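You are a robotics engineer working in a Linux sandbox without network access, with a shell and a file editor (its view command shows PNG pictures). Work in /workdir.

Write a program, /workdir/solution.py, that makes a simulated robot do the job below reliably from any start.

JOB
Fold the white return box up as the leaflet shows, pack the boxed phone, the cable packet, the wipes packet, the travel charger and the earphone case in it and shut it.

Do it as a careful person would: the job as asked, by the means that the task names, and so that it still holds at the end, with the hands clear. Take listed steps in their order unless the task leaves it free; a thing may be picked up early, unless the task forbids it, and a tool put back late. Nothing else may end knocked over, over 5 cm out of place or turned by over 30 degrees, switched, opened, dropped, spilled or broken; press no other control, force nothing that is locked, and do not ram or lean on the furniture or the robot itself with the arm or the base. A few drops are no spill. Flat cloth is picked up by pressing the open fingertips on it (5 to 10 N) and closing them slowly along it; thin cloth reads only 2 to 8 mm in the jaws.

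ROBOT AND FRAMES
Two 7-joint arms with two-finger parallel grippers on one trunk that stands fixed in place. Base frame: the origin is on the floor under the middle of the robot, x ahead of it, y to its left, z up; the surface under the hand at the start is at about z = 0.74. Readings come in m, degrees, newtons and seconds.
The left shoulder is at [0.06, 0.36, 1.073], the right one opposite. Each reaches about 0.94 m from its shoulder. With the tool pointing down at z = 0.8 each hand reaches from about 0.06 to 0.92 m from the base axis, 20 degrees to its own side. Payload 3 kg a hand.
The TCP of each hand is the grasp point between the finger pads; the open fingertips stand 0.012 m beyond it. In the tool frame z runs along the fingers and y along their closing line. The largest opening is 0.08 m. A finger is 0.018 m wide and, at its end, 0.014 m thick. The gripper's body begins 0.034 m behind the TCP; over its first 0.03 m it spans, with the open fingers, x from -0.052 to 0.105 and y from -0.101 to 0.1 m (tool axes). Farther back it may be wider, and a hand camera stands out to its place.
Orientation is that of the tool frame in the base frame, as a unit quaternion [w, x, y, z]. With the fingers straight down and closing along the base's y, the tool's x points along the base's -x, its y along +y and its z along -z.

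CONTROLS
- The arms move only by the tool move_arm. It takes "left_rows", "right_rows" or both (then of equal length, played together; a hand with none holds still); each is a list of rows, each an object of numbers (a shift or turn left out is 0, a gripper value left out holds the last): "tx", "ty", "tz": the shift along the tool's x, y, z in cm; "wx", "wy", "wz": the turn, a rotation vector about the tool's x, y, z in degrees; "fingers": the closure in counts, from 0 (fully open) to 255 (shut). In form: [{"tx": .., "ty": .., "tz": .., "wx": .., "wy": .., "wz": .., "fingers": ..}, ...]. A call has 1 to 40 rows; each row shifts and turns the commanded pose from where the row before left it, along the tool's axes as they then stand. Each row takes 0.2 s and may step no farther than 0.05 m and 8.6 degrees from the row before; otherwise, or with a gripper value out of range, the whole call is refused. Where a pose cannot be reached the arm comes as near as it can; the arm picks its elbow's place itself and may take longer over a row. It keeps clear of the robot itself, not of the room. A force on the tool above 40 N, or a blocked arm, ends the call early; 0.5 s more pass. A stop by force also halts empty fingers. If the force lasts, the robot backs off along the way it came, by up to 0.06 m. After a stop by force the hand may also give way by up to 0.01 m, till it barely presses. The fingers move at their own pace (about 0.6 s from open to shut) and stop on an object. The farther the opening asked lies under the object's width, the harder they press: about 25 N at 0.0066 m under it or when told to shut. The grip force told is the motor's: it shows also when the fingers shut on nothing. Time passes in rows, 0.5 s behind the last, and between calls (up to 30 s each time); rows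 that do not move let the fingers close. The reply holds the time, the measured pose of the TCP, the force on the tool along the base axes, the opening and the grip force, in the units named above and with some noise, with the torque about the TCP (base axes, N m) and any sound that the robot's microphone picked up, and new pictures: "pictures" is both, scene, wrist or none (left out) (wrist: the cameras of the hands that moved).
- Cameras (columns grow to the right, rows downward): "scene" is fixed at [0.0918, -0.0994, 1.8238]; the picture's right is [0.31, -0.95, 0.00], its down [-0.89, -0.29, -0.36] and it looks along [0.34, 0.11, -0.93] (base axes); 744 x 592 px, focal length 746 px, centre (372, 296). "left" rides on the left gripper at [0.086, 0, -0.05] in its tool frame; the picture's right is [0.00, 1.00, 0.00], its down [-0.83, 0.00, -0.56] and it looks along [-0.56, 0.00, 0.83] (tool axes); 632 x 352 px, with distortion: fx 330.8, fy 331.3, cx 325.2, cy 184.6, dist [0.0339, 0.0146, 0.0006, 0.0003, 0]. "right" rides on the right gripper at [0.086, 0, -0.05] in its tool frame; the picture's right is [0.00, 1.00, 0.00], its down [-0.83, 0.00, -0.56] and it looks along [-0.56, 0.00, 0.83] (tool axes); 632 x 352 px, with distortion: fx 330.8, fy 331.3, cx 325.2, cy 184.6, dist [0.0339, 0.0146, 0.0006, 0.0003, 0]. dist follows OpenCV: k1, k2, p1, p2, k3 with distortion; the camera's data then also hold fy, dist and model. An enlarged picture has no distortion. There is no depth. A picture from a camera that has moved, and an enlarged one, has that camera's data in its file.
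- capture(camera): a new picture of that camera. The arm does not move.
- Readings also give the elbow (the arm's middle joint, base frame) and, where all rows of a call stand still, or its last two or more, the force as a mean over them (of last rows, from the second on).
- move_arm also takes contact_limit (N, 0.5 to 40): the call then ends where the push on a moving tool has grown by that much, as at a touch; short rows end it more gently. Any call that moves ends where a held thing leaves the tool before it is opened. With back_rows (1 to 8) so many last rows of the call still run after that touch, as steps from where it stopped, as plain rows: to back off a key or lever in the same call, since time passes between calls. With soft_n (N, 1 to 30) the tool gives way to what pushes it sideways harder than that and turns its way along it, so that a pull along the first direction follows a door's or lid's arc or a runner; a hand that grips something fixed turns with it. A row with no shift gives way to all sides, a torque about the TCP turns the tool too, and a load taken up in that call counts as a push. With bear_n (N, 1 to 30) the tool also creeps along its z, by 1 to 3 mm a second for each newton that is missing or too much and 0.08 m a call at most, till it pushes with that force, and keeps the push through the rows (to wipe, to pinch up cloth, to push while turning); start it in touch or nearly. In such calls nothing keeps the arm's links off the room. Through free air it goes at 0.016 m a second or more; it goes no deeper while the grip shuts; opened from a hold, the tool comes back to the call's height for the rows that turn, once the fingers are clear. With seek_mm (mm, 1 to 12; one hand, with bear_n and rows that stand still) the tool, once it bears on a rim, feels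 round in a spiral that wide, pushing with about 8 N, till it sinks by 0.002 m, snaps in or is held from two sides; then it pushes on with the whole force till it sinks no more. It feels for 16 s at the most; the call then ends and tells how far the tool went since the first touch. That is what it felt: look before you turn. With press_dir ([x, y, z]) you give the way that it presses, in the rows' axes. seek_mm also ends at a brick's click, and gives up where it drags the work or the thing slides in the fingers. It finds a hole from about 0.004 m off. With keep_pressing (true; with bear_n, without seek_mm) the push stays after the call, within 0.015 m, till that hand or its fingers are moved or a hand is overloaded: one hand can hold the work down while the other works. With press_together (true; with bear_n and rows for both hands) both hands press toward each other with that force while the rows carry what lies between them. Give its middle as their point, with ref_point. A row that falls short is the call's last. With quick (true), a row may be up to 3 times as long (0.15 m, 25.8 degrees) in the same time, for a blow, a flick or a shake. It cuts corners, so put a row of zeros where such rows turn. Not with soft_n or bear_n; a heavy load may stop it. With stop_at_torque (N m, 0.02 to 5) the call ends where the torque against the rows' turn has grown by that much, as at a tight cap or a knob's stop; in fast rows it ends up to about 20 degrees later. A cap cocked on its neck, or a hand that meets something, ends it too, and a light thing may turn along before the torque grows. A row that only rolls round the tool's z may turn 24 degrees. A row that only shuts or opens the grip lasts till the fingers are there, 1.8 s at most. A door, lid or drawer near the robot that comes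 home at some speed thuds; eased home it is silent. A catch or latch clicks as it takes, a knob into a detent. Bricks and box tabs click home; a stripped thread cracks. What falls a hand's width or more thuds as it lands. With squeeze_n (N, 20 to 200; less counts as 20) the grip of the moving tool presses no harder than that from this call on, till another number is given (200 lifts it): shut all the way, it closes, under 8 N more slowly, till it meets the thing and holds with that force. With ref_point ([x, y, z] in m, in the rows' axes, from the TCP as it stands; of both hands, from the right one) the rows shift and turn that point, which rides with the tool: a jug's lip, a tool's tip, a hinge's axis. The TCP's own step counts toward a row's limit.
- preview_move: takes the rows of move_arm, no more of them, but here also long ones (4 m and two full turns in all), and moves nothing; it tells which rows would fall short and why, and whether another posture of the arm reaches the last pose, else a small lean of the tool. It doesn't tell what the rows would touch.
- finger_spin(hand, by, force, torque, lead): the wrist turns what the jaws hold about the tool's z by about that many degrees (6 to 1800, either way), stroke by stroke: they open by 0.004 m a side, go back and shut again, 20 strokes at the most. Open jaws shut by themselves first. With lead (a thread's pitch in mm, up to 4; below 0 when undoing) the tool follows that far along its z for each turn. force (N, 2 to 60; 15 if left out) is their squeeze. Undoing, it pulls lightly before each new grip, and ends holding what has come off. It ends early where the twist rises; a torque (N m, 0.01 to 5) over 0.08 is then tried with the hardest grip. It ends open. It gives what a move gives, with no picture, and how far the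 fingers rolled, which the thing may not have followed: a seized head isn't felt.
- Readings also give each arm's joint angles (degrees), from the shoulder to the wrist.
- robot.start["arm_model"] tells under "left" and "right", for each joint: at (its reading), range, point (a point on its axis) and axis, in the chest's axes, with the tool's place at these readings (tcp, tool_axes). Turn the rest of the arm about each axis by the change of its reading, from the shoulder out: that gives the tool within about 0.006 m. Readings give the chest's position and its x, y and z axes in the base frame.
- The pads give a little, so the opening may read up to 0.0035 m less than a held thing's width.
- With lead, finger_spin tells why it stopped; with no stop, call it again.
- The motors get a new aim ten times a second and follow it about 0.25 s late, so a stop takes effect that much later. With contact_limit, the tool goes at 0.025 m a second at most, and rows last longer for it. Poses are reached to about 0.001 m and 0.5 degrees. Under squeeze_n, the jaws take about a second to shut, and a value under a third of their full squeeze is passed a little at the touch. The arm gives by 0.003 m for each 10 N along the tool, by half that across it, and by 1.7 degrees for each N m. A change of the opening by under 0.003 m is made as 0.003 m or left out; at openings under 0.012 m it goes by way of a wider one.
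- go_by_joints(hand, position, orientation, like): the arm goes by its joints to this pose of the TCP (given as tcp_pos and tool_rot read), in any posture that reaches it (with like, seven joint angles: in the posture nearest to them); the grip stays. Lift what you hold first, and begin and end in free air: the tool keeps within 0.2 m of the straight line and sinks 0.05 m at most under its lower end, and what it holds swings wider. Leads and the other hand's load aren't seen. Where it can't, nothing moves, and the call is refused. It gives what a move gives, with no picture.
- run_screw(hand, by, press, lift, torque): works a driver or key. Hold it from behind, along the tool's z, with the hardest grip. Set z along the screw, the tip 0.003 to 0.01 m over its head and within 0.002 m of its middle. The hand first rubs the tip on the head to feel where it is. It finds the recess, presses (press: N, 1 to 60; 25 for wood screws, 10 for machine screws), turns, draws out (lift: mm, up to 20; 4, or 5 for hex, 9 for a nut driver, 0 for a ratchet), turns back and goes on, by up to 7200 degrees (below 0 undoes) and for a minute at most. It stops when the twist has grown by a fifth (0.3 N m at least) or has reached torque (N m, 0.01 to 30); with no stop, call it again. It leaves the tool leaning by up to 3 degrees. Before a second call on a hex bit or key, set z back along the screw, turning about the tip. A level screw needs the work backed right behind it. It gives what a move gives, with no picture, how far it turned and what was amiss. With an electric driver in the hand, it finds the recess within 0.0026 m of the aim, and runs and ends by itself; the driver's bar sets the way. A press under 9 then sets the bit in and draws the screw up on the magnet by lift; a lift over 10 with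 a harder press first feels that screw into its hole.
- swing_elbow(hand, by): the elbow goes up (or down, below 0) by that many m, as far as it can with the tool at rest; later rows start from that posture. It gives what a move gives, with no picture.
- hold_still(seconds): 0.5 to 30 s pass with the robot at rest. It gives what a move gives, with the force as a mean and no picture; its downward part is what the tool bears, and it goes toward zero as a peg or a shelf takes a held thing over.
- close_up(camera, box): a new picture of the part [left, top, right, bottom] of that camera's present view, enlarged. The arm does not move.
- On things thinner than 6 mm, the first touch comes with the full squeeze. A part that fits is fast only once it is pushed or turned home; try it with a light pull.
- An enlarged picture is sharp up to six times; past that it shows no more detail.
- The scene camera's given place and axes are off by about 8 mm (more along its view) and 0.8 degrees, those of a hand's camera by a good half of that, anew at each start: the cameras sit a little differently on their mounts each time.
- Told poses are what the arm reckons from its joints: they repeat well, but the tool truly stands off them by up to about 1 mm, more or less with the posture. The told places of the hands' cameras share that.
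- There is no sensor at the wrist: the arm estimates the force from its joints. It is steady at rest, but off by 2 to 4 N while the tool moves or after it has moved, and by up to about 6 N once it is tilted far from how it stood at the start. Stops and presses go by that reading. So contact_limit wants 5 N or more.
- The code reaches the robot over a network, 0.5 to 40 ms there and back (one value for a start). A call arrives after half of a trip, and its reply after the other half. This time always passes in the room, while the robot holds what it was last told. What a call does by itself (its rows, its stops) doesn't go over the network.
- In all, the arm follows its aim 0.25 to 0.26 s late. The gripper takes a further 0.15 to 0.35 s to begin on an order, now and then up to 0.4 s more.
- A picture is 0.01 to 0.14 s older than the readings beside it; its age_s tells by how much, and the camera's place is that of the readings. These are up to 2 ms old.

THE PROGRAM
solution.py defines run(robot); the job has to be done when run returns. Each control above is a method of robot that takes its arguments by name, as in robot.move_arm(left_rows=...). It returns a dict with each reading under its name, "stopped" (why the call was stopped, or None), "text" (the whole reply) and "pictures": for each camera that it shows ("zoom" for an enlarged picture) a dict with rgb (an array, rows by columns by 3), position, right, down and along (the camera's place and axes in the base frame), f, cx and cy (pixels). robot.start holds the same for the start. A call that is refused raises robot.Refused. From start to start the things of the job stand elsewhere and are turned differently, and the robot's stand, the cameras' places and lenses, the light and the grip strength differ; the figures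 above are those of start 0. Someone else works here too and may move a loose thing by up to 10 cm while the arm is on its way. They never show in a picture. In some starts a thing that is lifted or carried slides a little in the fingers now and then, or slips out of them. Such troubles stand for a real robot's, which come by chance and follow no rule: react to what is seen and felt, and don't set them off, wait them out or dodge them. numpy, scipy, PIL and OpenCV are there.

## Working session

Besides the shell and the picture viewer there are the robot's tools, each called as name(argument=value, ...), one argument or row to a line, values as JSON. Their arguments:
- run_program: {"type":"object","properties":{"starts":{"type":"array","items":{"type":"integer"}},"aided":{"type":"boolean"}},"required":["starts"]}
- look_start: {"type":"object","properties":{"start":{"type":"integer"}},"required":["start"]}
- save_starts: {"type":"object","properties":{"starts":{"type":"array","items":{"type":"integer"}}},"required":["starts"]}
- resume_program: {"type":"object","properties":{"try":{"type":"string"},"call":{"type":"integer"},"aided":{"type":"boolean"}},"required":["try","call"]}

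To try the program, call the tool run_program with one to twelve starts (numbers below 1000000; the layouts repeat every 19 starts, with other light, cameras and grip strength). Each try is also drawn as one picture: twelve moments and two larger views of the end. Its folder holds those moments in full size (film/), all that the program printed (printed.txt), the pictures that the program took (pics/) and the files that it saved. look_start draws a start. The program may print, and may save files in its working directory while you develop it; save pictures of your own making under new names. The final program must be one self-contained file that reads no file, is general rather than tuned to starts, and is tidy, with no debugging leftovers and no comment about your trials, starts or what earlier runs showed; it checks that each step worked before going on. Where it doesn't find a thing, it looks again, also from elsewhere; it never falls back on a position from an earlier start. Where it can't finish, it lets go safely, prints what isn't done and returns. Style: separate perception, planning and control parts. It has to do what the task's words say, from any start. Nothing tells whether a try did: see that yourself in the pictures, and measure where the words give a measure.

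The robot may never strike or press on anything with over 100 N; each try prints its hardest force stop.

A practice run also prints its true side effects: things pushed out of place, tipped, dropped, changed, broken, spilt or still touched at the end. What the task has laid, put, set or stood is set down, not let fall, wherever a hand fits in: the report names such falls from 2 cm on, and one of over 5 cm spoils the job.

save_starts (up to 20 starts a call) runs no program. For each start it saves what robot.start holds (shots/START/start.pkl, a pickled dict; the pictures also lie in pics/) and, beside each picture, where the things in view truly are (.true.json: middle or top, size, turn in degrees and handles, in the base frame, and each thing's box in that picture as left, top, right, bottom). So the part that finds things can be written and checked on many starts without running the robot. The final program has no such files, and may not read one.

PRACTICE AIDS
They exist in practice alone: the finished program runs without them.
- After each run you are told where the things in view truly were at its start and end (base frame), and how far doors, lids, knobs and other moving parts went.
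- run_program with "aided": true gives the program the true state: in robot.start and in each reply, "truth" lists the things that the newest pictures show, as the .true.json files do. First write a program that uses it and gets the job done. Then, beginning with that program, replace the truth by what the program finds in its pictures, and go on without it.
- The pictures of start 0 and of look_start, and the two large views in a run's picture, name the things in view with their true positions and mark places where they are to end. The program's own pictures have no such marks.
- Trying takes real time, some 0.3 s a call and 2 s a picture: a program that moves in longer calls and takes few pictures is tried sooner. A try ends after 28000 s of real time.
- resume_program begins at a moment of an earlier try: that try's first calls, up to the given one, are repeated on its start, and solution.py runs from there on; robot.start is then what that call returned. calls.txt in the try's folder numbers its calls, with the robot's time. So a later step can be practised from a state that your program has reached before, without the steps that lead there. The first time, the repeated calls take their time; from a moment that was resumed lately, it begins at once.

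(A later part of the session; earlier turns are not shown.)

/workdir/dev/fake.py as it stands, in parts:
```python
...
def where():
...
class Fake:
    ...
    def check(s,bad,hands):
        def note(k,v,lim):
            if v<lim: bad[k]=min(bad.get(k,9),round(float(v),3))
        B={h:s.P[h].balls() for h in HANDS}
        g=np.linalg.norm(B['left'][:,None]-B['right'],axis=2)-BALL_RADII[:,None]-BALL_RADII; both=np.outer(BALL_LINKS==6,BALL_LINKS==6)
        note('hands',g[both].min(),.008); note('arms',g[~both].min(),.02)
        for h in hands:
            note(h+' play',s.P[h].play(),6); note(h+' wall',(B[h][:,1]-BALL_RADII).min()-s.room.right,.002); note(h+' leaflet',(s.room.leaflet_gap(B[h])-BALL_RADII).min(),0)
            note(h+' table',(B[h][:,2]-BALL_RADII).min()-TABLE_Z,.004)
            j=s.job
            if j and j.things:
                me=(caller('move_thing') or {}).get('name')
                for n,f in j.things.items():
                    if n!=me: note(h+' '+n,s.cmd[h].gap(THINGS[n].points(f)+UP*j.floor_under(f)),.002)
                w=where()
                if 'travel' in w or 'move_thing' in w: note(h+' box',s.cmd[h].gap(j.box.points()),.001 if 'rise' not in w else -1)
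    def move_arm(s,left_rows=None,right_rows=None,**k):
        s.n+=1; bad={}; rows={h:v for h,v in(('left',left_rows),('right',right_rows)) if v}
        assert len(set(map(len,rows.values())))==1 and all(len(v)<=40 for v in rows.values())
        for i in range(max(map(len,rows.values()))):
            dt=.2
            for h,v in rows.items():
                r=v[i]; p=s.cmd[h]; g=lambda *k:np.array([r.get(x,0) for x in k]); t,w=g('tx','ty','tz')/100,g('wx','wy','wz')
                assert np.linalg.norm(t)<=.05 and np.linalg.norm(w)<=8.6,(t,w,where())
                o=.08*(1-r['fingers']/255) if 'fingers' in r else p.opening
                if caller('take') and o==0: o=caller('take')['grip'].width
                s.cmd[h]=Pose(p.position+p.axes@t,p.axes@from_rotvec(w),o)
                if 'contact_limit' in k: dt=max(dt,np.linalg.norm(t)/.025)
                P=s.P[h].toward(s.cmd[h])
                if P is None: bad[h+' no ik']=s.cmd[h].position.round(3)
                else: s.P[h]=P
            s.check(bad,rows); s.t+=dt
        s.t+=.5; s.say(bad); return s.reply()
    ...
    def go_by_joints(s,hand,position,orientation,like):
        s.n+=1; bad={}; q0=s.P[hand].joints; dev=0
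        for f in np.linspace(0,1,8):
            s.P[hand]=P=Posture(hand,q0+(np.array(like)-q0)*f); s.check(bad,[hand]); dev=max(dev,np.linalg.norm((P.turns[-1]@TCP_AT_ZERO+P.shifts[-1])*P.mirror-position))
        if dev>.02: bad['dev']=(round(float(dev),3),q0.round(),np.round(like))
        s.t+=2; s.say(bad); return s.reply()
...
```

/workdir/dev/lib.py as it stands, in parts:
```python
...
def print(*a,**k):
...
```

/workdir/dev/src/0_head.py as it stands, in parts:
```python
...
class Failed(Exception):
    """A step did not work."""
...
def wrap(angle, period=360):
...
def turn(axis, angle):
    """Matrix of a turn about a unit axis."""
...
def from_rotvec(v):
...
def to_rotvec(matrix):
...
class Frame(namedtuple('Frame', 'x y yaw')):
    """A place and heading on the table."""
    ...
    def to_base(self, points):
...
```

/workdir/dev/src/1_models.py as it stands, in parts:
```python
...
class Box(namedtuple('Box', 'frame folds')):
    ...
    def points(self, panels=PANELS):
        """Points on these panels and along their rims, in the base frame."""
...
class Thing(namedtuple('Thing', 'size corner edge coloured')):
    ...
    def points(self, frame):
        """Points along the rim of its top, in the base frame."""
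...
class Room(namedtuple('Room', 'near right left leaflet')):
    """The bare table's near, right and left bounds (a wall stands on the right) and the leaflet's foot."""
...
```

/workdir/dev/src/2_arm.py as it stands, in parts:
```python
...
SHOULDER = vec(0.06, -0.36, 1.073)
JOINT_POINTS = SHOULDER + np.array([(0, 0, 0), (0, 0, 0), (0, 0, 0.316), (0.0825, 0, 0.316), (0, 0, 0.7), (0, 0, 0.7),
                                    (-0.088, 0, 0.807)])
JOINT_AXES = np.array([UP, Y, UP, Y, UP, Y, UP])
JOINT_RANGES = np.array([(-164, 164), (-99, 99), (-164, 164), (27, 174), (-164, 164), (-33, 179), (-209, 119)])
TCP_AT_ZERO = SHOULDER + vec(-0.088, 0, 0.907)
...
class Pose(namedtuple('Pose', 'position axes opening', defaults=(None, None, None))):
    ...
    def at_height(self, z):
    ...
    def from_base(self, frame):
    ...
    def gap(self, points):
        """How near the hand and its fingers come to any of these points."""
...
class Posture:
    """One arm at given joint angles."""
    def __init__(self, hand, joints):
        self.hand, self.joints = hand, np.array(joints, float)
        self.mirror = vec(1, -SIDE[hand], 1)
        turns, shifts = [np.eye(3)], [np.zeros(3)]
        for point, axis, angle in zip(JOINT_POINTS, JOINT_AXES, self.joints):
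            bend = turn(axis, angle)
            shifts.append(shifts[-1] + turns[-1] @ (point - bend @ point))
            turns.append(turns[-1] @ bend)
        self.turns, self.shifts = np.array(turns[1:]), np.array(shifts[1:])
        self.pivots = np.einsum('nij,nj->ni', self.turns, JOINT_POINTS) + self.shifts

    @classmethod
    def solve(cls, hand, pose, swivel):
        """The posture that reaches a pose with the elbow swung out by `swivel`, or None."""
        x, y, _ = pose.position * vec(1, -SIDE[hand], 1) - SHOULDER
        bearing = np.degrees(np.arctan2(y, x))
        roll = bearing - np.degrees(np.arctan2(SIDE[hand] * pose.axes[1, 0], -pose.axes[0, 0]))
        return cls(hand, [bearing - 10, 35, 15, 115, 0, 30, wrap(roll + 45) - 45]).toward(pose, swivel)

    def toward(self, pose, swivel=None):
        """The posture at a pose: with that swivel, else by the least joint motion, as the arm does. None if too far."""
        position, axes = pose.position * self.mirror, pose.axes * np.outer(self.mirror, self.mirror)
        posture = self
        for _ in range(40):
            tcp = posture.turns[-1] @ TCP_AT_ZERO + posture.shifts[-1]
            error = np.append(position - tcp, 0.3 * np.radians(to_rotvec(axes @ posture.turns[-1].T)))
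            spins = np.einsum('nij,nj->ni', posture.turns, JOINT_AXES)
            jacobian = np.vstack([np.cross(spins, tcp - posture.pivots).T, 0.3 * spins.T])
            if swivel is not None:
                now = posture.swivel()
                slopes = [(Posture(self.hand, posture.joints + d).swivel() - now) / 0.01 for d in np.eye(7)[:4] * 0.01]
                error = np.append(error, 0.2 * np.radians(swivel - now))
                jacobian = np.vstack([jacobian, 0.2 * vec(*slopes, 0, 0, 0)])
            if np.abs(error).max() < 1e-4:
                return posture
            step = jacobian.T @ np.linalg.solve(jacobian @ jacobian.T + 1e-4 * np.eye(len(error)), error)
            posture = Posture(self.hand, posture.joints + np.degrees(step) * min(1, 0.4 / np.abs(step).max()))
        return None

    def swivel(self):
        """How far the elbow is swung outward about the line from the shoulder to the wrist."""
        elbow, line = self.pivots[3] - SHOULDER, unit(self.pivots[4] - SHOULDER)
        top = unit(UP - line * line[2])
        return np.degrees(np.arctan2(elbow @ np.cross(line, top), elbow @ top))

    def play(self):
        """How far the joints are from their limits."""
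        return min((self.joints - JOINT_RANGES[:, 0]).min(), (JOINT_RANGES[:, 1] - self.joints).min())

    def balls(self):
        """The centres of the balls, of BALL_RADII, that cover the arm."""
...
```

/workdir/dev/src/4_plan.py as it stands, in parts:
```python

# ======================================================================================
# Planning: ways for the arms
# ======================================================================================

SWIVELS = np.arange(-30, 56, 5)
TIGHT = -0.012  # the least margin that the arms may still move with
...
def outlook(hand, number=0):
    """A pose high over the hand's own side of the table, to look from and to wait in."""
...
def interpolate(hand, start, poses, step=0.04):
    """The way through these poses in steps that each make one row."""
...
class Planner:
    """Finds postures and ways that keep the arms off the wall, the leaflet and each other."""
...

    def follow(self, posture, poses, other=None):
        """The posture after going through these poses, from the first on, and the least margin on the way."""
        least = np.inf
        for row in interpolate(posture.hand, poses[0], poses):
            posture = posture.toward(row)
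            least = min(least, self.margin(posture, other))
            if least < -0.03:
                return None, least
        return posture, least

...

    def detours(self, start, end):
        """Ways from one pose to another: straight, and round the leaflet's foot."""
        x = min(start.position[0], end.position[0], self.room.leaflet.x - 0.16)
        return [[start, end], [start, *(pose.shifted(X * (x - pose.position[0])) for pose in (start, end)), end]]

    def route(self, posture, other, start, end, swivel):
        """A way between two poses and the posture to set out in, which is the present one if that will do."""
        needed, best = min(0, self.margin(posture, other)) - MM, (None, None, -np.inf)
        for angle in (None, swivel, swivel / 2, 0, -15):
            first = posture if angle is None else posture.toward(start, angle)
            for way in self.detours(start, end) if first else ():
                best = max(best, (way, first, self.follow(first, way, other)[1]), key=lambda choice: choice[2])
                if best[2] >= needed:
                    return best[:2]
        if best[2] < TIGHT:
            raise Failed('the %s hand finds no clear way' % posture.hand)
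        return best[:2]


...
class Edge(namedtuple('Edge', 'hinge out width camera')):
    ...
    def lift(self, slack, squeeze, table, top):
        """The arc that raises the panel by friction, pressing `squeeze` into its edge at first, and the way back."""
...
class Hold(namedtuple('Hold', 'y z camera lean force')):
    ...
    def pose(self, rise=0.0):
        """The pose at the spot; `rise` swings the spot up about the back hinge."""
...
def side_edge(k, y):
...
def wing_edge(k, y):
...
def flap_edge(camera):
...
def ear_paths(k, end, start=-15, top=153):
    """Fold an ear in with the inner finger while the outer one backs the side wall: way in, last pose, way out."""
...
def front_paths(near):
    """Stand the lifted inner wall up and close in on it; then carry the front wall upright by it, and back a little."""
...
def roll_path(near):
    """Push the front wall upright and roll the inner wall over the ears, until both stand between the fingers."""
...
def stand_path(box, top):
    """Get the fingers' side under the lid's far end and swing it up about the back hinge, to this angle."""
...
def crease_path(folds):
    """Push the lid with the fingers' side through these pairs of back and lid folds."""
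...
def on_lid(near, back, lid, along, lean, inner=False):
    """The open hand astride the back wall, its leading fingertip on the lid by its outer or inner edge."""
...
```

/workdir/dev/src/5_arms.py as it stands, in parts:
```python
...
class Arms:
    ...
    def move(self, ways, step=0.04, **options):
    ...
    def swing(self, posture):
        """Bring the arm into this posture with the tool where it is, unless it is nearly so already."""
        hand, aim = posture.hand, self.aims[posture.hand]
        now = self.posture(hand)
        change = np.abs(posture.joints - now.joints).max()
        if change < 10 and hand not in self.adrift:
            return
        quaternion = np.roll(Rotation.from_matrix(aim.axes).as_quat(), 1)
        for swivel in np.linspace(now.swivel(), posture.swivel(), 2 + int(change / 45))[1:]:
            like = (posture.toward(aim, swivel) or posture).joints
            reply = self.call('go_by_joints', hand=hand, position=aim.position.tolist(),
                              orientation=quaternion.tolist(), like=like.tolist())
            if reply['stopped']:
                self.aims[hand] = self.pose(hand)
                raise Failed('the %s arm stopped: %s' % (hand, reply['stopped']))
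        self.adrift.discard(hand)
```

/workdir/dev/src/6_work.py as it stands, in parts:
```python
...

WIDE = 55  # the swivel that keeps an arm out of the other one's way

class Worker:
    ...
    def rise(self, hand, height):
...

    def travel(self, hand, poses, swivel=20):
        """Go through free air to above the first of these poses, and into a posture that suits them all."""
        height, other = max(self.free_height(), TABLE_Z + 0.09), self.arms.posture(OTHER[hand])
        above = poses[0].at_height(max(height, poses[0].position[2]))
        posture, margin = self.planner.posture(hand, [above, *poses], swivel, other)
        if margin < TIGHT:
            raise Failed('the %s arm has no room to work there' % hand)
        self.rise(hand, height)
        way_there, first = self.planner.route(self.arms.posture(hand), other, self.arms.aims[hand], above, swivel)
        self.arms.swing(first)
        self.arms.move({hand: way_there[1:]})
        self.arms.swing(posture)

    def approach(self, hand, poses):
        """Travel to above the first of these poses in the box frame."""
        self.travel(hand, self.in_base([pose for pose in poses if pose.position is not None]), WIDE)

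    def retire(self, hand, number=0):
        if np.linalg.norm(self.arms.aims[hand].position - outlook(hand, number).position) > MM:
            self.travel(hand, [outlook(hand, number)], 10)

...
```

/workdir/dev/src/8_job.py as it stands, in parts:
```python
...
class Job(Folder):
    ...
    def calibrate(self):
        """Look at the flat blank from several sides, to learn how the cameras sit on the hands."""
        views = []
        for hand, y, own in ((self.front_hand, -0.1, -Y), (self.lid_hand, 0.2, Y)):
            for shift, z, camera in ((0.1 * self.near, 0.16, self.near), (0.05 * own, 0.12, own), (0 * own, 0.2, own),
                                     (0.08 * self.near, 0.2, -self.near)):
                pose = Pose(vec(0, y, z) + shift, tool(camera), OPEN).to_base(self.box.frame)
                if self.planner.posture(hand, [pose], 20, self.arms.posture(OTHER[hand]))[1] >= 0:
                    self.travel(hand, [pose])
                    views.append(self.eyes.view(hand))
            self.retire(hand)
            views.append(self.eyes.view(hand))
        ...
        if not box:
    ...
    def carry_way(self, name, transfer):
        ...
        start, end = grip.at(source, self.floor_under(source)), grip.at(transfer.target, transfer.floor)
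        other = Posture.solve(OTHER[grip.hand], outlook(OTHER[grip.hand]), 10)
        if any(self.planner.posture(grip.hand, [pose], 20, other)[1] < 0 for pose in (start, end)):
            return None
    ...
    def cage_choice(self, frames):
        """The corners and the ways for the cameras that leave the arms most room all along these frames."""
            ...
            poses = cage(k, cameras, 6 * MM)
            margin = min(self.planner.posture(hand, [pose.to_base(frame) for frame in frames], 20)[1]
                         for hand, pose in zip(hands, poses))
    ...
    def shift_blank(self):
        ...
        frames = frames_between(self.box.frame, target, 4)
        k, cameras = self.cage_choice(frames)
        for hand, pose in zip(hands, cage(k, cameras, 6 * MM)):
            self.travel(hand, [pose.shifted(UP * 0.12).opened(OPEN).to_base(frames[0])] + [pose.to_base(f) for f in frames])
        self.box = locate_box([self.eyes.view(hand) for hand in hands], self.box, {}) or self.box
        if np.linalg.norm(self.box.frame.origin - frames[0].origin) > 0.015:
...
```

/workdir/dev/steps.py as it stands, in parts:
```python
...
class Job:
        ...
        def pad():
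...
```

```bash
cd /workdir/dev; python3 - <<'EOF'
s=open('src/2_arm.py').read()
i=s.index('    @classmethod\n    def solve'); j=s.index('    def play(self)')
s=s[:i]+'''    @classmethod
    def solve(cls, hand, pose, twist):
        """The posture that reaches a pose with this twist, or None."""
        x, y, _ = pose.position * vec(1, -SIDE[hand], 1) - SHOULDER
        bearing = np.degrees(np.arctan2(y, x))
        roll = bearing - np.degrees(np.arctan2(SIDE[hand] * pose.axes[1, 0], -pose.axes[0, 0]))
        return cls(hand, [bearing - 0.7 * twist, 25, twist, 120, 0, 35, wrap(roll + 45) - 45]).toward(pose, twist)

    @property
    def twist(self):
        """The upper arm's turn about itself, which swings the elbow outward."""
        return self.joints[2]

    def toward(self, pose, twist=None):
        """The posture at a pose: with that twist, else by the least joint motion, as the arm does. None if too far."""
        position, axes = pose.position * self.mirror, pose.axes * np.outer(self.mirror, self.mirror)
        posture = self
        for _ in range(30):
            tcp = posture.turns[-1] @ TCP_AT_ZERO + posture.shifts[-1]
            error = np.append(position - tcp, 0.3 * np.radians(to_rotvec(axes @ posture.turns[-1].T)))
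            spins = np.einsum('nij,nj->ni', posture.turns, JOINT_AXES)
            jacobian = np.vstack([np.cross(spins, tcp - posture.pivots).T, 0.3 * spins.T])
            if twist is not None:
                error = np.append(error, np.radians(twist - posture.twist))
                jacobian = np.vstack([jacobian, np.eye(7)[2]])
            if np.abs(error).max() < 3e-4:
                return posture
            step = jacobian.T @ np.linalg.solve(jacobian @ jacobian.T + 1e-4 * np.eye(len(error)), error)
            posture = Posture(self.hand, posture.joints + np.degrees(step) * min(1, 0.4 / np.abs(step).max()))
        return None

'''+s[j:]
s=s.replace('''        for point, axis, angle in zip(JOINT_POINTS, JOINT_AXES, self.joints):
            bend = turn(axis, angle)
''','''        for point, bend in zip(JOINT_POINTS, from_rotvec(JOINT_AXES * self.joints[:, None])):
''')
open('src/2_arm.py','w').write(s)

s=open('src/4_plan.py').read()
s=s.replace("SWIVELS = np.arange(-30, 56, 5)","TWISTS = np.arange(-40, 71, 10)")
i=s.index('    def follow(self'); j=s.index('    def detours(self')
s=s[:i]+'''    def follow(self, posture, rows, other=None, enough=-0.03):
        """The least margin on the way through these rows; it is not followed below `enough`."""
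        least, last = np.inf, None
        for row in rows:
            if last and row is not rows[-1] and (np.abs(row.position - last.position).max() < 0.012
                                                 and np.abs(row.axes - last.axes).max() < 0.06):
                continue
            posture, last = posture.toward(row), row
            least = min(least, self.margin(posture, other))
            if least < enough:
                break
        return least

    def posture(self, hand, poses, twist, other=None, present=None):
        """The posture to begin these poses in, with a twist as near to `twist` as is clear, and its margin."""
        rows = interpolate(hand, poses[0], poses)
        if present and abs(present.twist - twist) < 25 and self.follow(present, rows, other, 0) >= 0:
            return present, 0.0
        best = None, -0.03
        for angle in sorted(TWISTS, key=lambda angle: abs(angle - twist)):
            posture = Posture.solve(hand, poses[0], angle)
            if posture:
                best = max(best, (posture, self.follow(posture, rows, other, best[1])), key=lambda choice: choice[1])
            if best[1] >= 0 or (posture is None and abs(angle) <= 10):
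                break
        return best

'''+s[j:]
i=s.index('    def route(self'); j=s.index('\n\n# ======================================================================================\n# Planning: the folds')
s=s[:i]+'''    def route(self, posture, other, start, end, twist):
        """A way between two poses and the posture to set out in, which is the present one if that will do."""
        needed, best = min(0, self.margin(posture, other)) - MM, (None, None, -0.03)
        far = np.linalg.norm(end.position - start.position) > 0.25 and abs(posture.twist - twist) > 30
        for angle in [None] * (not far) + sorted(TWISTS[::2], key=lambda angle: abs(angle - twist)):
            first = posture if angle is None else Posture.solve(posture.hand, start, angle)
            for poses in self.detours(start, end) if first else ():
                margin = self.follow(first, interpolate(posture.hand, start, poses), other, best[2])
                best = max(best, (poses, first, margin), key=lambda choice: choice[2])
                if best[2] >= needed and best[0]:
                    return best[:2]
        if best[2] < TIGHT:
            raise Failed('the %s hand finds no clear way' % posture.hand)
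        return best[:2]
'''+s[j:]
open('src/4_plan.py','w').write(s)

s=open('src/5_arms.py').read()
s=s.replace('''        change = np.abs(posture.joints - now.joints).max()
        if change < 10 and hand not in self.adrift:
            return''','''        change = abs(posture.twist - now.twist)
        if change < 4 and hand not in self.adrift:
            return''').replace('''        for swivel in np.linspace(now.swivel(), posture.swivel(), 2 + int(change / 45))[1:]:
            like = (posture.toward(aim, swivel) or posture).joints''','''        for twist in np.linspace(now.twist, posture.twist, 2 + int(change / 45))[1:]:
            like = (posture.toward(aim, twist) or posture).joints''')
open('src/5_arms.py','w').write(s)

s=open('src/6_work.py').read()
s=s.replace("WIDE = 55  # the swivel that","WIDE = 60  # the twist that").replace("swivel=20","twist=0").replace("swivel","twist")
s=s.replace('''        posture, margin = self.planner.posture(hand, [above, *poses], twist, other)
        if margin < TIGHT:
            raise Failed('the %s arm has no room to work there' % hand)
        self.rise(hand, height)
''','''        self.rise(hand, height)
''').replace('''        self.arms.move({hand: way_there[1:]})
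        self.arms.swing(posture)
''','''        self.arms.move({hand: way_there[1:]})
        posture, margin = self.planner.posture(hand, [above, *poses], twist, other, self.arms.posture(hand))
        if margin < TIGHT:
            raise Failed('the %s arm has no room to work there' % hand)
        self.arms.swing(posture)
''').replace("[outlook(hand, number)], 10)","[outlook(hand, number)])")
open('src/6_work.py','w').write(s)
s=open('src/8_job.py').read()
s=s.replace(", 20, other)",", 0, other)").replace("[pose], 20,","[pose], 0,").replace("frames], 20)","frames], 0)").replace("outlook(OTHER[grip.hand]), 10)","outlook(OTHER[grip.hand]), 0)")
open('src/8_job.py','w').write(s)
s=open('fake.py').read()
s=s.replace("                if 'travel' in w or 'move_thing' in w: note(h+' box',s.cmd[h].gap(j.box.points()),.001 if 'rise' not in w else -1)",
"                if 'travel' in w or 'move_thing' in w: note(h+' box',s.cmd[h].gap(s.pts),.001 if 'rise' not in w else -1)")
s=s.replace("                w=where()\n","                w=s.w\n").replace("        s.n+=1; bad={};","        s.w=where(); s.pts=s.job.box.points() if s.job.box else None; s.n+=1; bad={};")
s=s.replace("if dev>.02","if dev>.03")
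open('fake.py','w').write(s)
EOF
export OMP_NUM_THREADS=1 OPENBLAS_NUM_THREADS=1; (timeout 500 python3 fake.py 8 > /tmp/f8.txt 2>&1 &  timeout 500 python3 fake.py 2 > /tmp/f2.txt 2>&1; wait); cut -c1-220 /tmp/f8.txt /tmp/f2.txt
```

```text
START 8 [ 0.278 -0.57   0.498] [ 0.76 -0.09 -1.  ] box [ 0.5  -0.01] 177.0 work [  0.508   0.035 180.   ]
   park cable packet right [   0.37    0.25 -161.  ] -> [   0.38    0.3  -161.  ] lean 0
Trouble moving the flat box: the left hand finds no clear way.
Trouble moving the flat box: the left hand finds no clear way.
Trouble moving the flat box: the left hand finds no clear way.
   FAILED lay the flat box between the hands no success in moving the flat box
   end t=54 calls=49 pics=18 cpu=2
START 2 [ 0.39  -0.586  0.39 ] [0.85 0.03 7.  ] box [ 0.57 -0.01] 4.0 work [ 0.57  -0.035  0.   ]
   park wipes packet right [  0.61  -0.27 -14.  ] -> [  0.61  -0.32 -14.  ] lean 0
   351 pack>action>move_thing>put {'right box': -0.0}
   352 pack>action>move_thing>put {'right box': -0.0}
   369 pack>action>move_thing>put {'right box': -0.0}
   370 pack>action>move_thing>put {'right box': -0.0}
   end t=652 calls=446 pics=74 cpu=7
```

```bash
cd /workdir/dev; python3 - <<'EOF'
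s=open('src/2_arm.py').read()
s=s.replace("(27, 174)","(27, 178)")
open('src/2_arm.py','w').write(s)
s=open('src/8_job.py').read()
s=s.replace('''        k, cameras = self.cage_choice(frames)
''','''        k, cameras = self.cage_choice(frames)
        for hand in hands:
            self.retire(hand)
''')
open('src/8_job.py','w').write(s)
s=open('fake.py').read()
s=s.replace("note(h+' box',s.cmd[h].gap(s.pts),.001 if 'rise' not in w else -1)","""
                    g=s.cmd[h].gap(s.pts)
                    if g<.001 and 'rise' not in w: p=min(s.pts,key=lambda p:s.cmd[h].gap(p[None])); bad[h+' box']=(round(g*1000,1),(j.box.frame.from_base(p)*1000).round(),((p-s.cmd[h].position)@s.cmd[h].axes*1000).round())""")
open('fake.py','w').write(s)
EOF
cat > all.sh <<'EOF'
#!/bin/bash
export OMP_NUM_THREADS=1 OPENBLAS_NUM_THREADS=1; cd /workdir/dev
python3 fake.py 0 2 3 4 5 6 7 8 9 > /tmp/fa.txt 2>&1 & python3 fake.py 1 10 11 12 13 14 15 16 17 18 > /tmp/fb.txt 2>&1; wait
cat /tmp/fa.txt /tmp/fb.txt | sed 's/np.float64//g; s/array//g; s/  */ /g' | cut -c1-200
EOF
chmod +x all.sh; timeout 570 ./all.sh | head -150
```

```text
START 0 [ 0.286 -0.57 0.47 ] [0.67 0.06 0. ] box [0.46 0.03] 163.0 work [ 0.416 0.035 180. ]
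 park wipes packet right [ 0.6 -0.19 23. ] -> [ 0.65 -0.28 23. ] lean 0
 park cable packet right [ 0.34 0.26 105. ] -> [ 0.45 -0.42 105. ] lean 0
 69 place_blank>shift_blank {'left play': 3.438}
 104 fold_sides>bend>hold>release>watch>approach>travel>swing {'dev': (0.073, ([-110., 18., 123., 159., -28., 33., -52.]), ([-36., -19., 60., 159., 30., 34., -93.]))}
 124 fold_sides>bend>action>approach>travel>swing {'dev': (0.074, ([-50., -14., 111., 152., 30., 26., -56.]), ([-37., 71., 86., 146., -83., 72., 17.]))}
 125 fold_sides>bend>action>approach>travel>swing {'dev': (0.079, ([-37., 71., 86., 146., -83., 72., 17.]), ([ -8., 9., 60., 152., -19., 24., -21.]))}
 133 fold_ears>action>approach>travel {'left play': 0.402}
 134 fold_ears>action>approach>travel>swing {'left play': -3.647}
 135 fold_ears>action>approach>travel>swing {'left play': -3.647}
 136 fold_ears>action>approach>travel>swing {'left play': -2.798}
 137 fold_ears>action {'left play': 4.745}
 150 fold_ears>action {'left leaflet': -0.002}
 164 raise_front_wall>lift>hold>release>watch>approach>travel>swing {'dev': (0.074, ([-112., 17., 125., 160., -26., 33., -54.]), ([-36., -19., 60., 159., 30., 34., -93.]))}
 195 lock_front_wall>hold>release>watch>approach>travel>swing {'dev': (0.074, ([-112., 17., 125., 160., -26., 33., -54.]), ([-36., -19., 60., 159., 30., 34., -93.]))}
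 225 lock_front_wall>action>look>watch>approach>travel>swing {'dev': (0.051, ([-76., 25., 99., 152., -41., 39., -32.]), ([-28., -10., 60., 155., 17., 32., -74.]))}
 254 fold_ears>action {'right leaflet': -0.002}
 324 fold_lid_rims>bend>action {'right play': 5.362}
 357 pack>release>watch>approach>travel>swing {'dev': (0.109, ([-98., 25., 125., 151., -28., 48., -40.]), ([-30., -29., 60., 151., 33., 50., -86.]))}
 360 pack>action>move_thing>retire>travel>swing {'dev': (0.035, ([-54., -47., 45., 135., 31., 83., -24.]), ([ 4., -30., -0., 137., 0., 73., 4.]))}
Trouble packing the earphone case: the left hand finds no clear way.
Trouble packing the earphone case: the left hand finds no clear way.
Trouble packing the earphone case: the left hand finds no clear way.
Trouble packing the earphone case: the left hand finds no clear way.
Trouble packing the earphone case: the left hand finds no clear way.
 FAILED pack the earphone case no success in packing the earphone case
 end t=569 calls=390 pics=60 cpu=117
START 2 [ 0.39 -0.586 0.39 ] [0.85 0.03 7. ] box [ 0.57 -0.01] 4.0 work [ 0.57 -0.035 0. ]
 park wipes packet right [ 0.61 -0.27 -14. ] -> [ 0.61 -0.32 -14. ] lean 0
 352 pack>action>move_thing>put {'right box': ((-0.3), ([-71., -78., 57.]), ([ 2., -62., -34.]))}
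 353 pack>action>move_thing>put {'right box': ((-0.3), ([-71., -78., 57.]), ([ 2., -62., -34.]))}
 370 pack>action>move_thing>put {'right box': ((-0.3), ([ 71., -78., 57.]), ([ 0., -99., -34.]))}
 371 pack>action>move_thing>put {'right box': ((-0.3), ([ 71., -78., 57.]), ([ 0., -99., -34.]))}
 end t=657 calls=447 pics=74 cpu=7
START 3 [ 0.402 -0.594 0.41 ] [0.88 0.01 2. ] box [0.66 0.03] -175.0 work [ 0.582 0.035 -180. ]
 park travel charger right [ 0.5 -0.3 -125. ] -> [ 0.58 -0.4 -125. ] lean 0
 park cable packet left [ 0.44 0.12 137. ] -> [ 0.62 0.34 137. ] lean 0
 304 fold_lid_rims>bend>action>look>watch>approach>travel>swing {'right wall': -0.042, 'dev': (0.074, ([-100., -16., 112., 128., 21., 48., -92.]), ([-66., 45., 86., 125., -52., 63., -43.]))}
 305 fold_lid_rims>bend>action>look>watch>approach>travel>swing {'right wall': -0.042, 'dev': (0.032, ([-66., 45., 86., 125., -52., 63., -43.]), ([-47., 12., 60., 128., -15., 46., -67.]))}
Trouble packing the wipes packet: the right hand finds no clear way.
Trouble packing the wipes packet: the right hand finds no clear way.
Trouble packing the wipes packet: the right hand finds no clear way.
Trouble packing the wipes packet: the right hand finds no clear way.
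Trouble packing the wipes packet: the right hand finds no clear way.
 FAILED pack the wipes packet no success in packing the wipes packet
 end t=485 calls=346 pics=57 cpu=7
START 4 [ 0.322 -0.57 0.448] [ 0.72 0.08 -6. ] box [ 0.53 -0.01] -171.0 work [ 0.452 0.035 -180. ]
 park earphone case right [ 0.42 -0.36 107. ] -> [ 0.38 -0.4 107. ] lean 0
 park boxed phone left [ 0.47 0.27 -12. ] -> [ 0.52 0.32 -12. ] lean 0
 113 fold_sides>bend>action>approach>travel>swing {'left play': -13.503, 'dev': (0.423, ([-107., -41., 139., 110., 39., 44., -80.]), ([ -30., 113., 100., 107., -109., 105., -17.]))}
 114 fold_sides>bend>action>approach>travel>swing {'left play': -13.503, 'dev': (0.068, ([ -30., 113., 100., 107., -109., 105., -17.]), ([-20., 55., 60., 108., -60., 55., -21.]))}
 121 fold_sides>bend>action>look>watch>approach>travel>swing {'dev': (0.046, ([-66., 36., 89., 145., -53., 48., -27.]), ([-33., -2., 60., 149., 3., 32., -66.]))}
 131 fold_ears>action>approach>travel {'left play': 4.216}
 132 fold_ears>action>approach>travel>swing {'left play': 0.186}
 133 fold_ears>action>approach>travel>swing {'left play': 0.186}
 134 fold_ears>action>approach>travel>swing {'left play': 1.463}
 157 raise_front_wall>lift>hold>release>watch>approach>travel>swing {'dev': (0.063, ([-100., 12., 113., 154., -21., 33., -58.]), ([ -64., -40., 86., 150., 57., 50., -114.]))}
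 188 lock_front_wall>hold>release>watch>approach>travel>swing {'dev': (0.039, ([-102., 11., 116., 154., -19., 32., -60.]), ([-41., -10., 60., 154., 16., 32., -85.]))}
 246 fold_ears>action {'right leaflet': -0.0}
 297 fold_lid_rims>lift>hold>release>watch>approach>travel>swing {'dev': (0.037, ([-120., 11., 146., 147., -9., 42., -57.]), ([-76., 37., 103., 144., -46., 56., -30.]))}
 298 fold_lid_rims>lift>hold>release>watch>approach>travel>swing {'dev': (0.082, ([-76., 37., 103., 144., -46., 56., -30.]), ([-33., -17., 60., 146., 21., 44., -79.]))}
 310 fold_lid_rims>lift>action {'right play': 5.334}
 311 fold_lid_rims>lift>action {'arms': -0.0, 'right play': -4.521}
 312 fold_lid_rims>lift>action {'arms': -0.004, 'right play': -3.463}
 313 fold_lid_rims>lift>action {'arms': -0.005, 'right play': -12.91}
 314 fold_lid_rims>lift>action>look>watch>approach>travel>rise {'right wall': -0.052}
 315 fold_lid_rims>lift>action>look>watch>approach>travel>swing {'right wall': -0.052, 'dev': (0.166, ([-102., 38., 131., 162., -36., 51., -30.]), ([-21., -48., 60., 161., 48., 59., -92.]))}
 355 pack>action>move_thing>retire>travel>swing {'dev': (0.033, ([-53., -46., 44., 135., 30., 83., -23.]), ([ 4., -30., -0., 137., 0., 73., 4.]))}
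 374 pack>action>move_thing>travel>rise {'right play': 1.146}
Trouble packing the earphone case: the right hand finds no clear way.
 376 pack>let_go {'right play': 1.146}
Trouble packing the earphone case: the right hand finds no clear way.
 378 pack>let_go {'right play': 1.146}
Trouble packing the earphone case: the right hand finds no clear way.
 380 pack>let_go {'right play': 1.146}
Trouble packing the earphone case: the right hand finds no clear way.
 382 pack>let_go {'right play': 1.146}
Trouble packing the earphone case: the right hand finds no clear way.
 384 pack>let_go {'right play': 1.146}
 FAILED pack the earphone case no success in packing the earphone case
 end t=556 calls=384 pics=60 cpu=7
START 5 [ 0.458 -0.602 0.522] [ 0.95 -0.07 2. ] box [ 0.61 -0.05] 20.0 work [ 0.638 -0.035 0. ]
 park wipes packet right [ 0.8 -0.25 48. ] -> [ 0.54 -0.35 48. ] lean 0
 58 place_blank>shift_blank>watch>approach>travel>swing {'dev': (0.031, ([ -2., 25., 22., 114., -13., 44., -63.]), ([-36., 42., 60., 111., -45., 55., -43.]))}
Trouble folding the ear: the right hand finds no clear way.
Trouble folding the ear: the right hand finds no clear way.
Trouble folding the ear: the right hand finds no clear way.
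Trouble folding the ear: the right hand finds no clear way.
 FAILED fold the front ears in no success in folding the ear
 end t=197 calls=163 pics=36 cpu=3
START 6 [ 0.394 -0.59 0.346] [ 0.84 -0.05 -8. ] box [ 0.57 -0.01] -168.0 work [ 0.574 0.035 -180. ]
Traceback (most recent call last):
 File "/workdir/dev/fake.py", line 108, in <module>
 for a in sys.argv[1:]: dry(int(a))
 ~~~^^^^^^^^
 File "/workdir/dev/fake.py", line 101, in dry
 t=time.time(); step()
 ~~~~^^
 File "SRC", line 1893, in <lambda>
 File "SRC", line 1688, in search
 File "/workdir/dev/fake.py", line 86, in <lambda>
 G.sight_thing=lambda v,n,a,h=0:Sighting(f.job.things.get(n) or Frame(*T[n]['centre'][:2],T[n]['yaw']),0,1)
 ~^^^
KeyError: 'cable packet'
START 1 [ 0.598 -0.682 0.454] [ 1.1 0.28 -2. ] box [ 0.53 -0.16] -173.0 work [ 0.778 0.035 -180. ]
 park cable packet left [ 0.66 0.11 -147. ] -> [ 0.7 0.39 -147. ] lean 0
Trouble making room: there is no way to move the boxed phone.
Trouble making room: there is no way to move the boxed phone.
Trouble making room: there is no way to move the boxed phone.
Trouble making room: there is no way to move the boxed phone.
Trouble making room: there is no way to move the boxed phone.
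Trouble making room: there is no way to move the boxed phone.
Trouble making room: there is no way to move the boxed phone.
Trouble making room: there is no way to move the boxed phone.
Trouble moving the flat box: no success in making room.
Trouble making room: there is no way to move the boxed phone.
Trouble making room: there is no way to move the boxed phone.
Trouble making room: there is no way to move the boxed phone.
Trouble making room: there is no way to move the boxed phone.
Trouble making room: there is no way to move the boxed phone.
Trouble making room: there is no way to move the boxed phone.
Trouble making room: there is no way to move the boxed phone.
Trouble making room: there is no way to move the boxed phone.
Trouble making room: there is no way to move the boxed phone.
Trouble moving the flat box: no success in making room.
Trouble making room: there is no way to move the boxed phone.
Trouble making room: there is no way to move the boxed phone.
Trouble making room: there is no way to move the boxed phone.
Trouble making room: there is no way to move the boxed phone.
Trouble making room: there is no way to move the boxed phone.
Trouble making room: there is no way to move the boxed phone.
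Trouble making room: there is no way to move the boxed phone.
Trouble making room: there is no way to move the boxed phone.
Trouble making room: there is no way to move the boxed phone.
Trouble moving the flat box: no success in making room.
 FAILED lay the flat box between the hands no success in moving the flat box
 end t=92 calls=101 pics=18 cpu=4
START 10 [ 0.386 -0.57 0.414] [0.85 0.03 1. ] box [0.55 0. ] 167.0 work [ 0.566 0.035 180. ]
 park travel charger right [ 0.76 -0.11 34. ] -> [ 0.79 -0.28 34. ] lean 0
 352 pack>action>move_thing>put {'right box': ((-0.3), ([-71., -78., 57.]), ([ 2., -63., -34.]))}
 353 pack>action>move_thing>put {'right box': ((-0.3), ([-71., -78., 57.]), ([ 2., -63., -34.]))}
 370 pack>action>move_thing>put {'right box': ((-0.3), ([71., 78., 57.]), ([ 0., 57., -34.]))}
 371 pack>action>move_thing>put {'right box': ((-0.3), ([71., 78., 57.]), ([ 0., 57., -34.]))}
 380 pack>action>move_thing>travel>swing {'left play': -36.975, 'dev': (0.282, ([ 136., -44., -117., 97., -43., 66., -190.]), ([ 62., 56., -75., 96., 56., 74., -246.]))}
 381 pack>action>move_thing>travel>swing {'left play': -36.975, 'dev': (0.045, ([ 62., 56., -75., 96., 56., 74., -246.]), ([ 35., 29., -33., 99., 18., 57., -227.]))}
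 382 pack>action>move_thing>travel>swing {'left play': -17.663}
 383 pack>action>move_thing>travel>swing {'left play': -3.689}
 end t=685 calls=454 pics=74 cpu=8
START 11 [ 0.418 -0.686 0.402] [ 0.86 -0.17 -4. ] box [ 0.62 -0.08] -176.0 work [ 0.598 0.035 -180. ]
 park cable packet left [ 0.65 0.29 -129. ] -> [ 0.64 0.32 -129. ] lean 0
```

```bash
cd /workdir/dev; cat > t_twist.py <<'EOF'
from S import *
pl=Planner(Room(.2,-.57,.5,Frame(1.3,0,0)))
def ops(near):
    for k,t in((1,'n'),(-1,'f')):
        e=side_edge(k,-.065); yield 'lift'+t,ON_FLOOR,[e.pad(.06,.09),e.pad(.06,0)]+e.lift(0,0,0,52)
        e=side_edge(k,.02); yield 'over'+t,ON_LID,[e.bend(20).at_height(.11)]+[e.bend(a) for a in(20,90,150)]
        w=ear_paths(k,-1)[0]; yield 'fear'+t,ON_LID,[w[0].at_height(.115)]+w
        w=ear_paths(k,1)[0]; yield 'bear'+t,ON_WALL,[w[0].at_height(.115)]+w
        e=wing_edge(k,.206); yield 'wing'+t,ON_LID_ROOT,[e.pad(.06,.1),e.pad(.06,0)]+e.lift(0,0,0,52)
    a,b,c=front_paths(near); yield 'front',ON_REAR_FLOOR,a+b
    yield 'roll',ON_LID,roll_path(near)
    e=flap_edge(near); yield 'flap',ON_LID_ROOT,[e.pad(.06,.1),e.pad(.06,0)]+e.lift(0,0,0,52)
    yield 'stand',ON_WALL_LEANING,stand_path(Box(None,{'flap':25}),92)+crease_path([(90,45)])
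    yield 'shut',ON_WALL_LEANING,[on_lid(near,b,20,.135,35) for b in(30,60,90)]+[on_lid(near,90,45,.085,45)]
for x in(.44,.5,.57,.64):
    fr=Frame(x,.035,180); print('x',x)
    for n,H,path in ops(X):
        hh='right' if H.camera[1]>0 else 'left'; w=OTHER[hh]; rows=[p.to_base(fr) for p in path if p.position is not None]; rows=interpolate(w,rows[0],rows); o=[]
        for th in(0,30,60):
            P=Posture.solve(hh,H.pose().to_base(fr),th)
            o.append('h%d(q2 %d m%d):'%(th,P.joints[1],pl.margin(P)*1000)+' '.join('%4d'%max(-99,pl.follow(Q,rows,P,-.1)*1000) if Q else ' ---' for tw in(-30,0,30,60) for Q in[Posture.solve(w,rows[0],tw)]))
        print('  %-6s'%n,' | '.join(o),'wq2 %d'%(Posture.solve(w,rows[0],0).joints[1] if Posture.solve(w,rows[0],0) else 999))
EOF
python3 t_twist.py
```

```text
x 0.44Traceback (most recent call last):
  File "/workdir/dev/t_twist.py", line 21, in <module>
    o.append('h%d(q2 %d m%d):'%(th,P.joints[1],pl.margin(P)*1000)+' '.join('%4d'%max(-99,pl.follow(Q,rows,P,-.1)*1000) if Q else ' ---' for tw in(-30,0,30,60) for Q in[Posture.solve(w,rows[0],tw)]))
                                   ^^^^^^^^
AttributeError: 'NoneType' object has no attribute 'joints'
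```

```bash
cd /workdir/dev; sed -i "s/            o.append('h%d(q2/            if P is None: o.append('h%d none'%th); continue\n            o.append('h%d(q2/" t_twist.py; python3 t_twist.py
```

```text
x 0.44
  liftn  h0(q2 33 m41): -37  -37  -37  -37 | h30 none | h60(q2 73 m17):   6    6    6    6 wq2 0
  overn  h0(q2 25 m28): -34  -34  -34  -34 | h30 none | h60(q2 62 m-77):  20   20   20   21 wq2 6
  fearn  h0(q2 25 m28): -16   -7  -35  -32 | h30 none | h60(q2 62 m-77): -16   -7  -35  -32 wq2 -13
  bearn  h0(q2 15 m24):  -4   -4   -4  -30 | h30(q2 18 m25):   3    2    1  -30 | h60(q2 35 m29):   3    2    1  -30 wq2 -5
  wingn  h0(q2 38 m40): -48  -48  -48  -48 | h30(q2 46 m25):   0   -1    0    0 | h60(q2 74 m16):   0   -1    0    0 wq2 -9
  liftf  h0(q2 33 m41): -70  -73  -46  -10 | h30 none | h60(q2 73 m17): -28    0   11   11 wq2 23
  overf  h0(q2 25 m28): -75  -40  -14  -14 | h30 none | h60(q2 62 m-77):  22   40   42   33 wq2 27
  fearf  h0(q2 25 m28): -19   14   42   33 | h30 none | h60(q2 62 m-77):  42   41   42   33 wq2 28
  bearf  h0(q2 15 m24): -39   -1   29   29 | h30(q2 18 m25): -39    0   29   29 | h60(q2 35 m29): -39   -1   29   29 wq2 32
  wingf  h0(q2 38 m40): -50  -59  -38   -4 | h30(q2 46 m25): -40  -10    8    1 | h60(q2 74 m16): -40  -10    8    1 wq2 18
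  front  h0(q2 31 m41): -45  -16  -16  -16 | h30 none | h60(q2 72 m-15):   4    4    4    4 wq2 22
  roll   h0(q2 25 m28):  13   13   13   14 | h30 none | h60(q2 62 m-77):  13   13   13   14 wq2 -3
  flap   h0(q2 38 m40): -61  -27    8    8 | h30(q2 46 m25):   8    8    8    8 | h60(q2 74 m16):   8    8    8    8 wq2 0
  stand  h0(q2 16 m26):  12   12   13  -10 | h30(q2 18 m25):  12   12   13  -10 | h60(q2 30 m23):  12   12   13  -10 wq2 3
  shut   h0(q2 16 m26):  17   17   16   16 | h30(q2 18 m25):  17   17   16   16 | h60(q2 30 m23):  17   17   16   16 wq2 4
x 0.5
  liftn  h0(q2 37 m44): -43  -43  -43  -43 | h30(q2 42 m29): -17  -17  -17  -17 | h60(q2 74 m16):  11   11   11   11 wq2 4
  overn  h0(q2 29 m36): -27  -26  -26  -26 | h30(q2 34 m32):  18   27   28   30 | h60(q2 64 m-67):  28   27   28   30 wq2 11
  fearn  h0(q2 29 m36): -21    0   -1  -31 | h30(q2 34 m32): -21    0   -1  -31 | h60(q2 64 m-67): -21    0   -1  -31 wq2 -6
  bearn  h0(q2 21 m34): -11  -11  -11  -11 | h30(q2 25 m35):   8    8    8    8 | h60(q2 44 m39):   8    8    8    8 wq2 0
  wingn  h0(q2 42 m43): -45  -45  -45  -45 | h30(q2 48 m31):   4    7    7    7 | h60(q2 76 m14):   7    7    7    7 wq2 -2
  liftf  h0(q2 37 m44): -59  -60  -38   -7 | h30(q2 42 m29): -29   -2   11   11 | h60(q2 74 m16): -29   -2   11   11 wq2 31
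  overf  h0(q2 29 m36): -72  -34    1    1 | h30(q2 34 m32):  12   46   42   26 | h60(q2 64 m-67):  19   46   42   26 wq2 34
  fearf  h0(q2 29 m36):  -8   20   40   25 | h30(q2 34 m32):  40   44   40   25 | h60(q2 64 m-67):  40   44   40   25 wq2 36
  bearf  h0(q2 21 m34): -43   -6   29   21 | h30(q2 25 m35): -43   -6   29   21 | h60(q2 44 m39): -43   -6   29   21 wq2 40
  wingf  h0(q2 42 m43): -41  -47  -29   -3 | h30(q2 48 m31): -41  -13    8   -3 | h60(q2 76 m14): -41  -12    8   -3 wq2 25
  front  h0(q2 35 m44): -47  -10  -10  -10 | h30(q2 39 m30): -26    5    5    5 | h60(q2 73 m-5):   4    4    4    4 wq2 26
  roll   h0(q2 29 m36):  20   24   24   24 | h30(q2 34 m32):  24   24   24   24 | h60(q2 64 m-67):  24   24   24   24 wq2 4
  flap   h0(q2 42 m43): -52  -21    8  -12 | h30(q2 48 m31):   8    8    8  -12 | h60(q2 76 m14):   8    8    8  -12 wq2 7
  stand  h0(q2 21 m34):  13   13   13  -37 | h30(q2 24 m33):  15   15   15  -37 | h60 none wq2 10
  shut   h0(q2 21 m34):  27   27   26    6 | h30(q2 24 m33):  27   27   26    6 | h60 none wq2 11
x 0.57
  liftn  h0(q2 43 m47): -44  -44  -44  -44 | h30(q2 48 m37):  -2   -2   -2   -2 | h60(q2 76 m14):  11   11   11   11 wq2 11
  overn  h0(q2 34 m45): -37  -16  -16  -16 | h30(q2 40 m40):   6   37   38   40 | h60(q2 67 m-50):  38   37   38   40 wq2 17
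  fearn  h0(q2 34 m45):   9    9    9    9 | h30(q2 40 m40):   9    9    9    9 | h60(q2 67 m-50):   9    9    9    9 wq2 0
  bearn  h0(q2 28 m46): -18  -18  -18  -18 | h30(q2 32 m48):  15   16   17   19 | h60(q2 52 m38):  15   16   17   19 wq2 5
  wingn  h0(q2 48 m42): -39  -39  -39  -39 | h30(q2 54 m36):  -6    8    8    8 | h60(q2 78 m12):   7    8    8    7 wq2 5
  liftf  h0(q2 43 m47): -52  -45  -28   -5 | h30(q2 48 m37): -29   -5   11   11 | h60(q2 76 m14): -29   -5   11   11 wq2 40
  overf  h0(q2 34 m45): -68  -32    4   17 | h30(q2 40 m40):   2   36   33   18 | h60(q2 67 m-50):  19   37   33   18 wq2 43
  fearf  h0(q2 34 m45):   4   29   28   15 | h30(q2 40 m40):  28   32   28   15 | h60(q2 67 m-50):  28   32   28   15 wq2 49
  bearf  h0(q2 28 m46): -45  -12   22   11 | h30(q2 32 m48): -45  -12   22   11 | h60(q2 52 m38): -45  -12   22   11 wq2 54
  wingf  h0(q2 48 m42): -41  -34  -20    4 | h30(q2 54 m36): -41  -15    8    5 | h60(q2 78 m12): -41  -15    8    5 wq2 35
  front  h0(q2 40 m48): -44   -5   -1   -1 | h30(q2 45 m36):   2    4    4    4 | h60(q2 75 m13):   4    4    4    4 wq2 32
  roll   h0(q2 34 m45):  18   37   38   39 | h30(q2 40 m40):  38   37   38   39 | h60(q2 67 m-50):  38   37   38   39 wq2 13
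  flap   h0(q2 48 m42): -42  -14    8  -51 | h30(q2 54 m36):   8    8    8  -51 | h60(q2 78 m12):   8    8    8  -51 wq2 16
  stand  h0(q2 28 m46):  14   17   12  -86 | h30(q2 31 m43):  16   24   12  -86 | h60(q2 62 m28):  37   36   12  -86 wq2 18
  shut   h0(q2 28 m46):  40   39   38  -56 | h30(q2 31 m43):  40   39   38  -56 | h60(q2 62 m28):  40   39   38  -56 wq2 19
x 0.64
  liftn  h0(q2 50 m40): -41  -41  -41  -41 | h30(q2 55 m35):  -2    0    0    0 | h60(q2 79 m11):  11   11   11   11 wq2 18
  overn  h0(q2 41 m49): -42   -9   -9   -9 | h30(q2 47 m43):  -2   31   42   31 | h60(q2 71 m-25):  44   47   44   31 wq2 24
  fearn  h0(q2 41 m49):  18   19   20   23 | h30(q2 47 m43):  18   19   20   23 | h60(q2 71 m-25):  18   19   20   23 wq2 8
  bearn  h0(q2 35 m55): -23  -23  -23  -23 | h30(q2 40 m50):  13   13   13   13 | h60(q2 60 m30):  25   26   28   29 wq2 12
  wingn  h0(q2 55 m35): -31  -31  -31  -31 | h30(q2 61 m29): -16    8    8    8 | h60(q2 81 m9):   8    8    8    8 wq2 13
  liftf  h0(q2 50 m40): -53  -33  -21   -5 | h30(q2 55 m35): -26   -8   11   11 | h60(q2 79 m11): -26   -8   11   11 wq2 53
  overf  h0(q2 41 m49): -62  -29    3    8 | h30(q2 47 m43):  -3   22   19    8 | h60(q2 71 m-25):  19   22   19    8 wq2 57
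  fearf  h0(q2 41 m49): ---  ---  ---  --- | h30(q2 47 m43): ---  ---  ---  --- | h60(q2 71 m-25): ---  ---  ---  --- wq2 999
  bearf  h0(q2 35 m55): ---  ---  ---  --- | h30(q2 40 m50): ---  ---  ---  --- | h60(q2 60 m30): ---  ---  ---  --- wq2 999
  wingf  h0(q2 55 m35): -40  -26  -13    4 | h30(q2 61 m29): -40  -17    8    8 | h60(q2 81 m9): -40  -17    8    8 wq2 46
  front  h0(q2 47 m43): -39   -5    4    4 | h30(q2 53 m37):   4    4    4    4 | h60(q2 77 m13):   4    4    4    4 wq2 39
  roll   h0(q2 41 m49):  20   50   46   34 | h30(q2 47 m43):  47   50   46   34 | h60(q2 71 m-25):  47   50   46   34 wq2 22
  flap   h0(q2 55 m35): -32   -7    8  -59 | h30(q2 61 m29):   8    8    8  -59 | h60(q2 81 m9):   8    8    8  -59 wq2 24
  stand  h0(q2 35 m55):   2   22    2  -97 | h30(q2 39 m51):  14   33    2  -97 | h60(q2 66 m24):  49   50    2  -97 wq2 26
  shut   h0(q2 35 m55):  51   52   35  -80 | h30(q2 39 m51):  51   52   35  -80 | h60(q2 66 m24):  51   52   35  -80 wq2 27
```

```bash
cd /workdir/dev; cat > /tmp/t.py <<'EOF'
import sys; sys.path.insert(0,'/workdir/dev')
from S import *
import S
p=ON_FLOOR.pose().to_base(Frame(.44,.035,180))
P=Posture.solve('right',p,0); print(P.joints)
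print(P.toward(p,30).joints)
real=Posture.__init__
def init(s,h,j): real(s,h,j); print('   ',np.round(j))
Posture.__init__=init
Posture.solve('right',p,30)
EOF
python3 /tmp/t.py | head -24
```

```text
[  49.059   33.727   -0.     124.489   81.803   16.248 -119.642]
[  18.603   37.816   29.999  128.602   53.372    1.138 -102.773]
    [ 25.  25.  30. 120.   0.  35. -44.]
    [ 18.  27.  30. 133.   3.  12. -51.]
    [ 13.  38.  30. 136.  11.  -5. -65.]
    [  9.  40.  30. 134. -12.  -4. -47.]
    [  6.  42.  30. 132. -29.  -3. -34.]
    [  5.  43.  30. 132. -34.  -3. -30.]
    [  5.  43.  30. 132. -33.  -3. -30.]
    [  5.  43.  30. 132. -34.  -3. -30.]
    [  5.  43.  30. 132. -34.  -3. -30.]
    [  5.  43.  30. 132. -34.  -3. -30.]
    [  5.  43.  30. 132. -34.  -3. -30.]
    [  5.  43.  30. 132. -34.  -3. -30.]
    [  5.  43.  30. 132. -34.  -3. -30.]
    [  5.  43.  30. 132. -34.  -3. -30.]
    [  5.  43.  30. 132. -34.  -3. -30.]
    [  5.  43.  30. 132. -34.  -3. -30.]
    [  5.  43.  30. 132. -34.  -3. -30.]
    [  5.  43.  30. 132. -34.  -3. -30.]
    [  5.  43.  30. 132. -34.  -3. -30.]
    [  5.  43.  30. 132. -34.  -3. -30.]
    [  5.  43.  30. 132. -34.  -3. -30.]
    [  5.  43.  30. 132. -34.  -3. -30.]
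```

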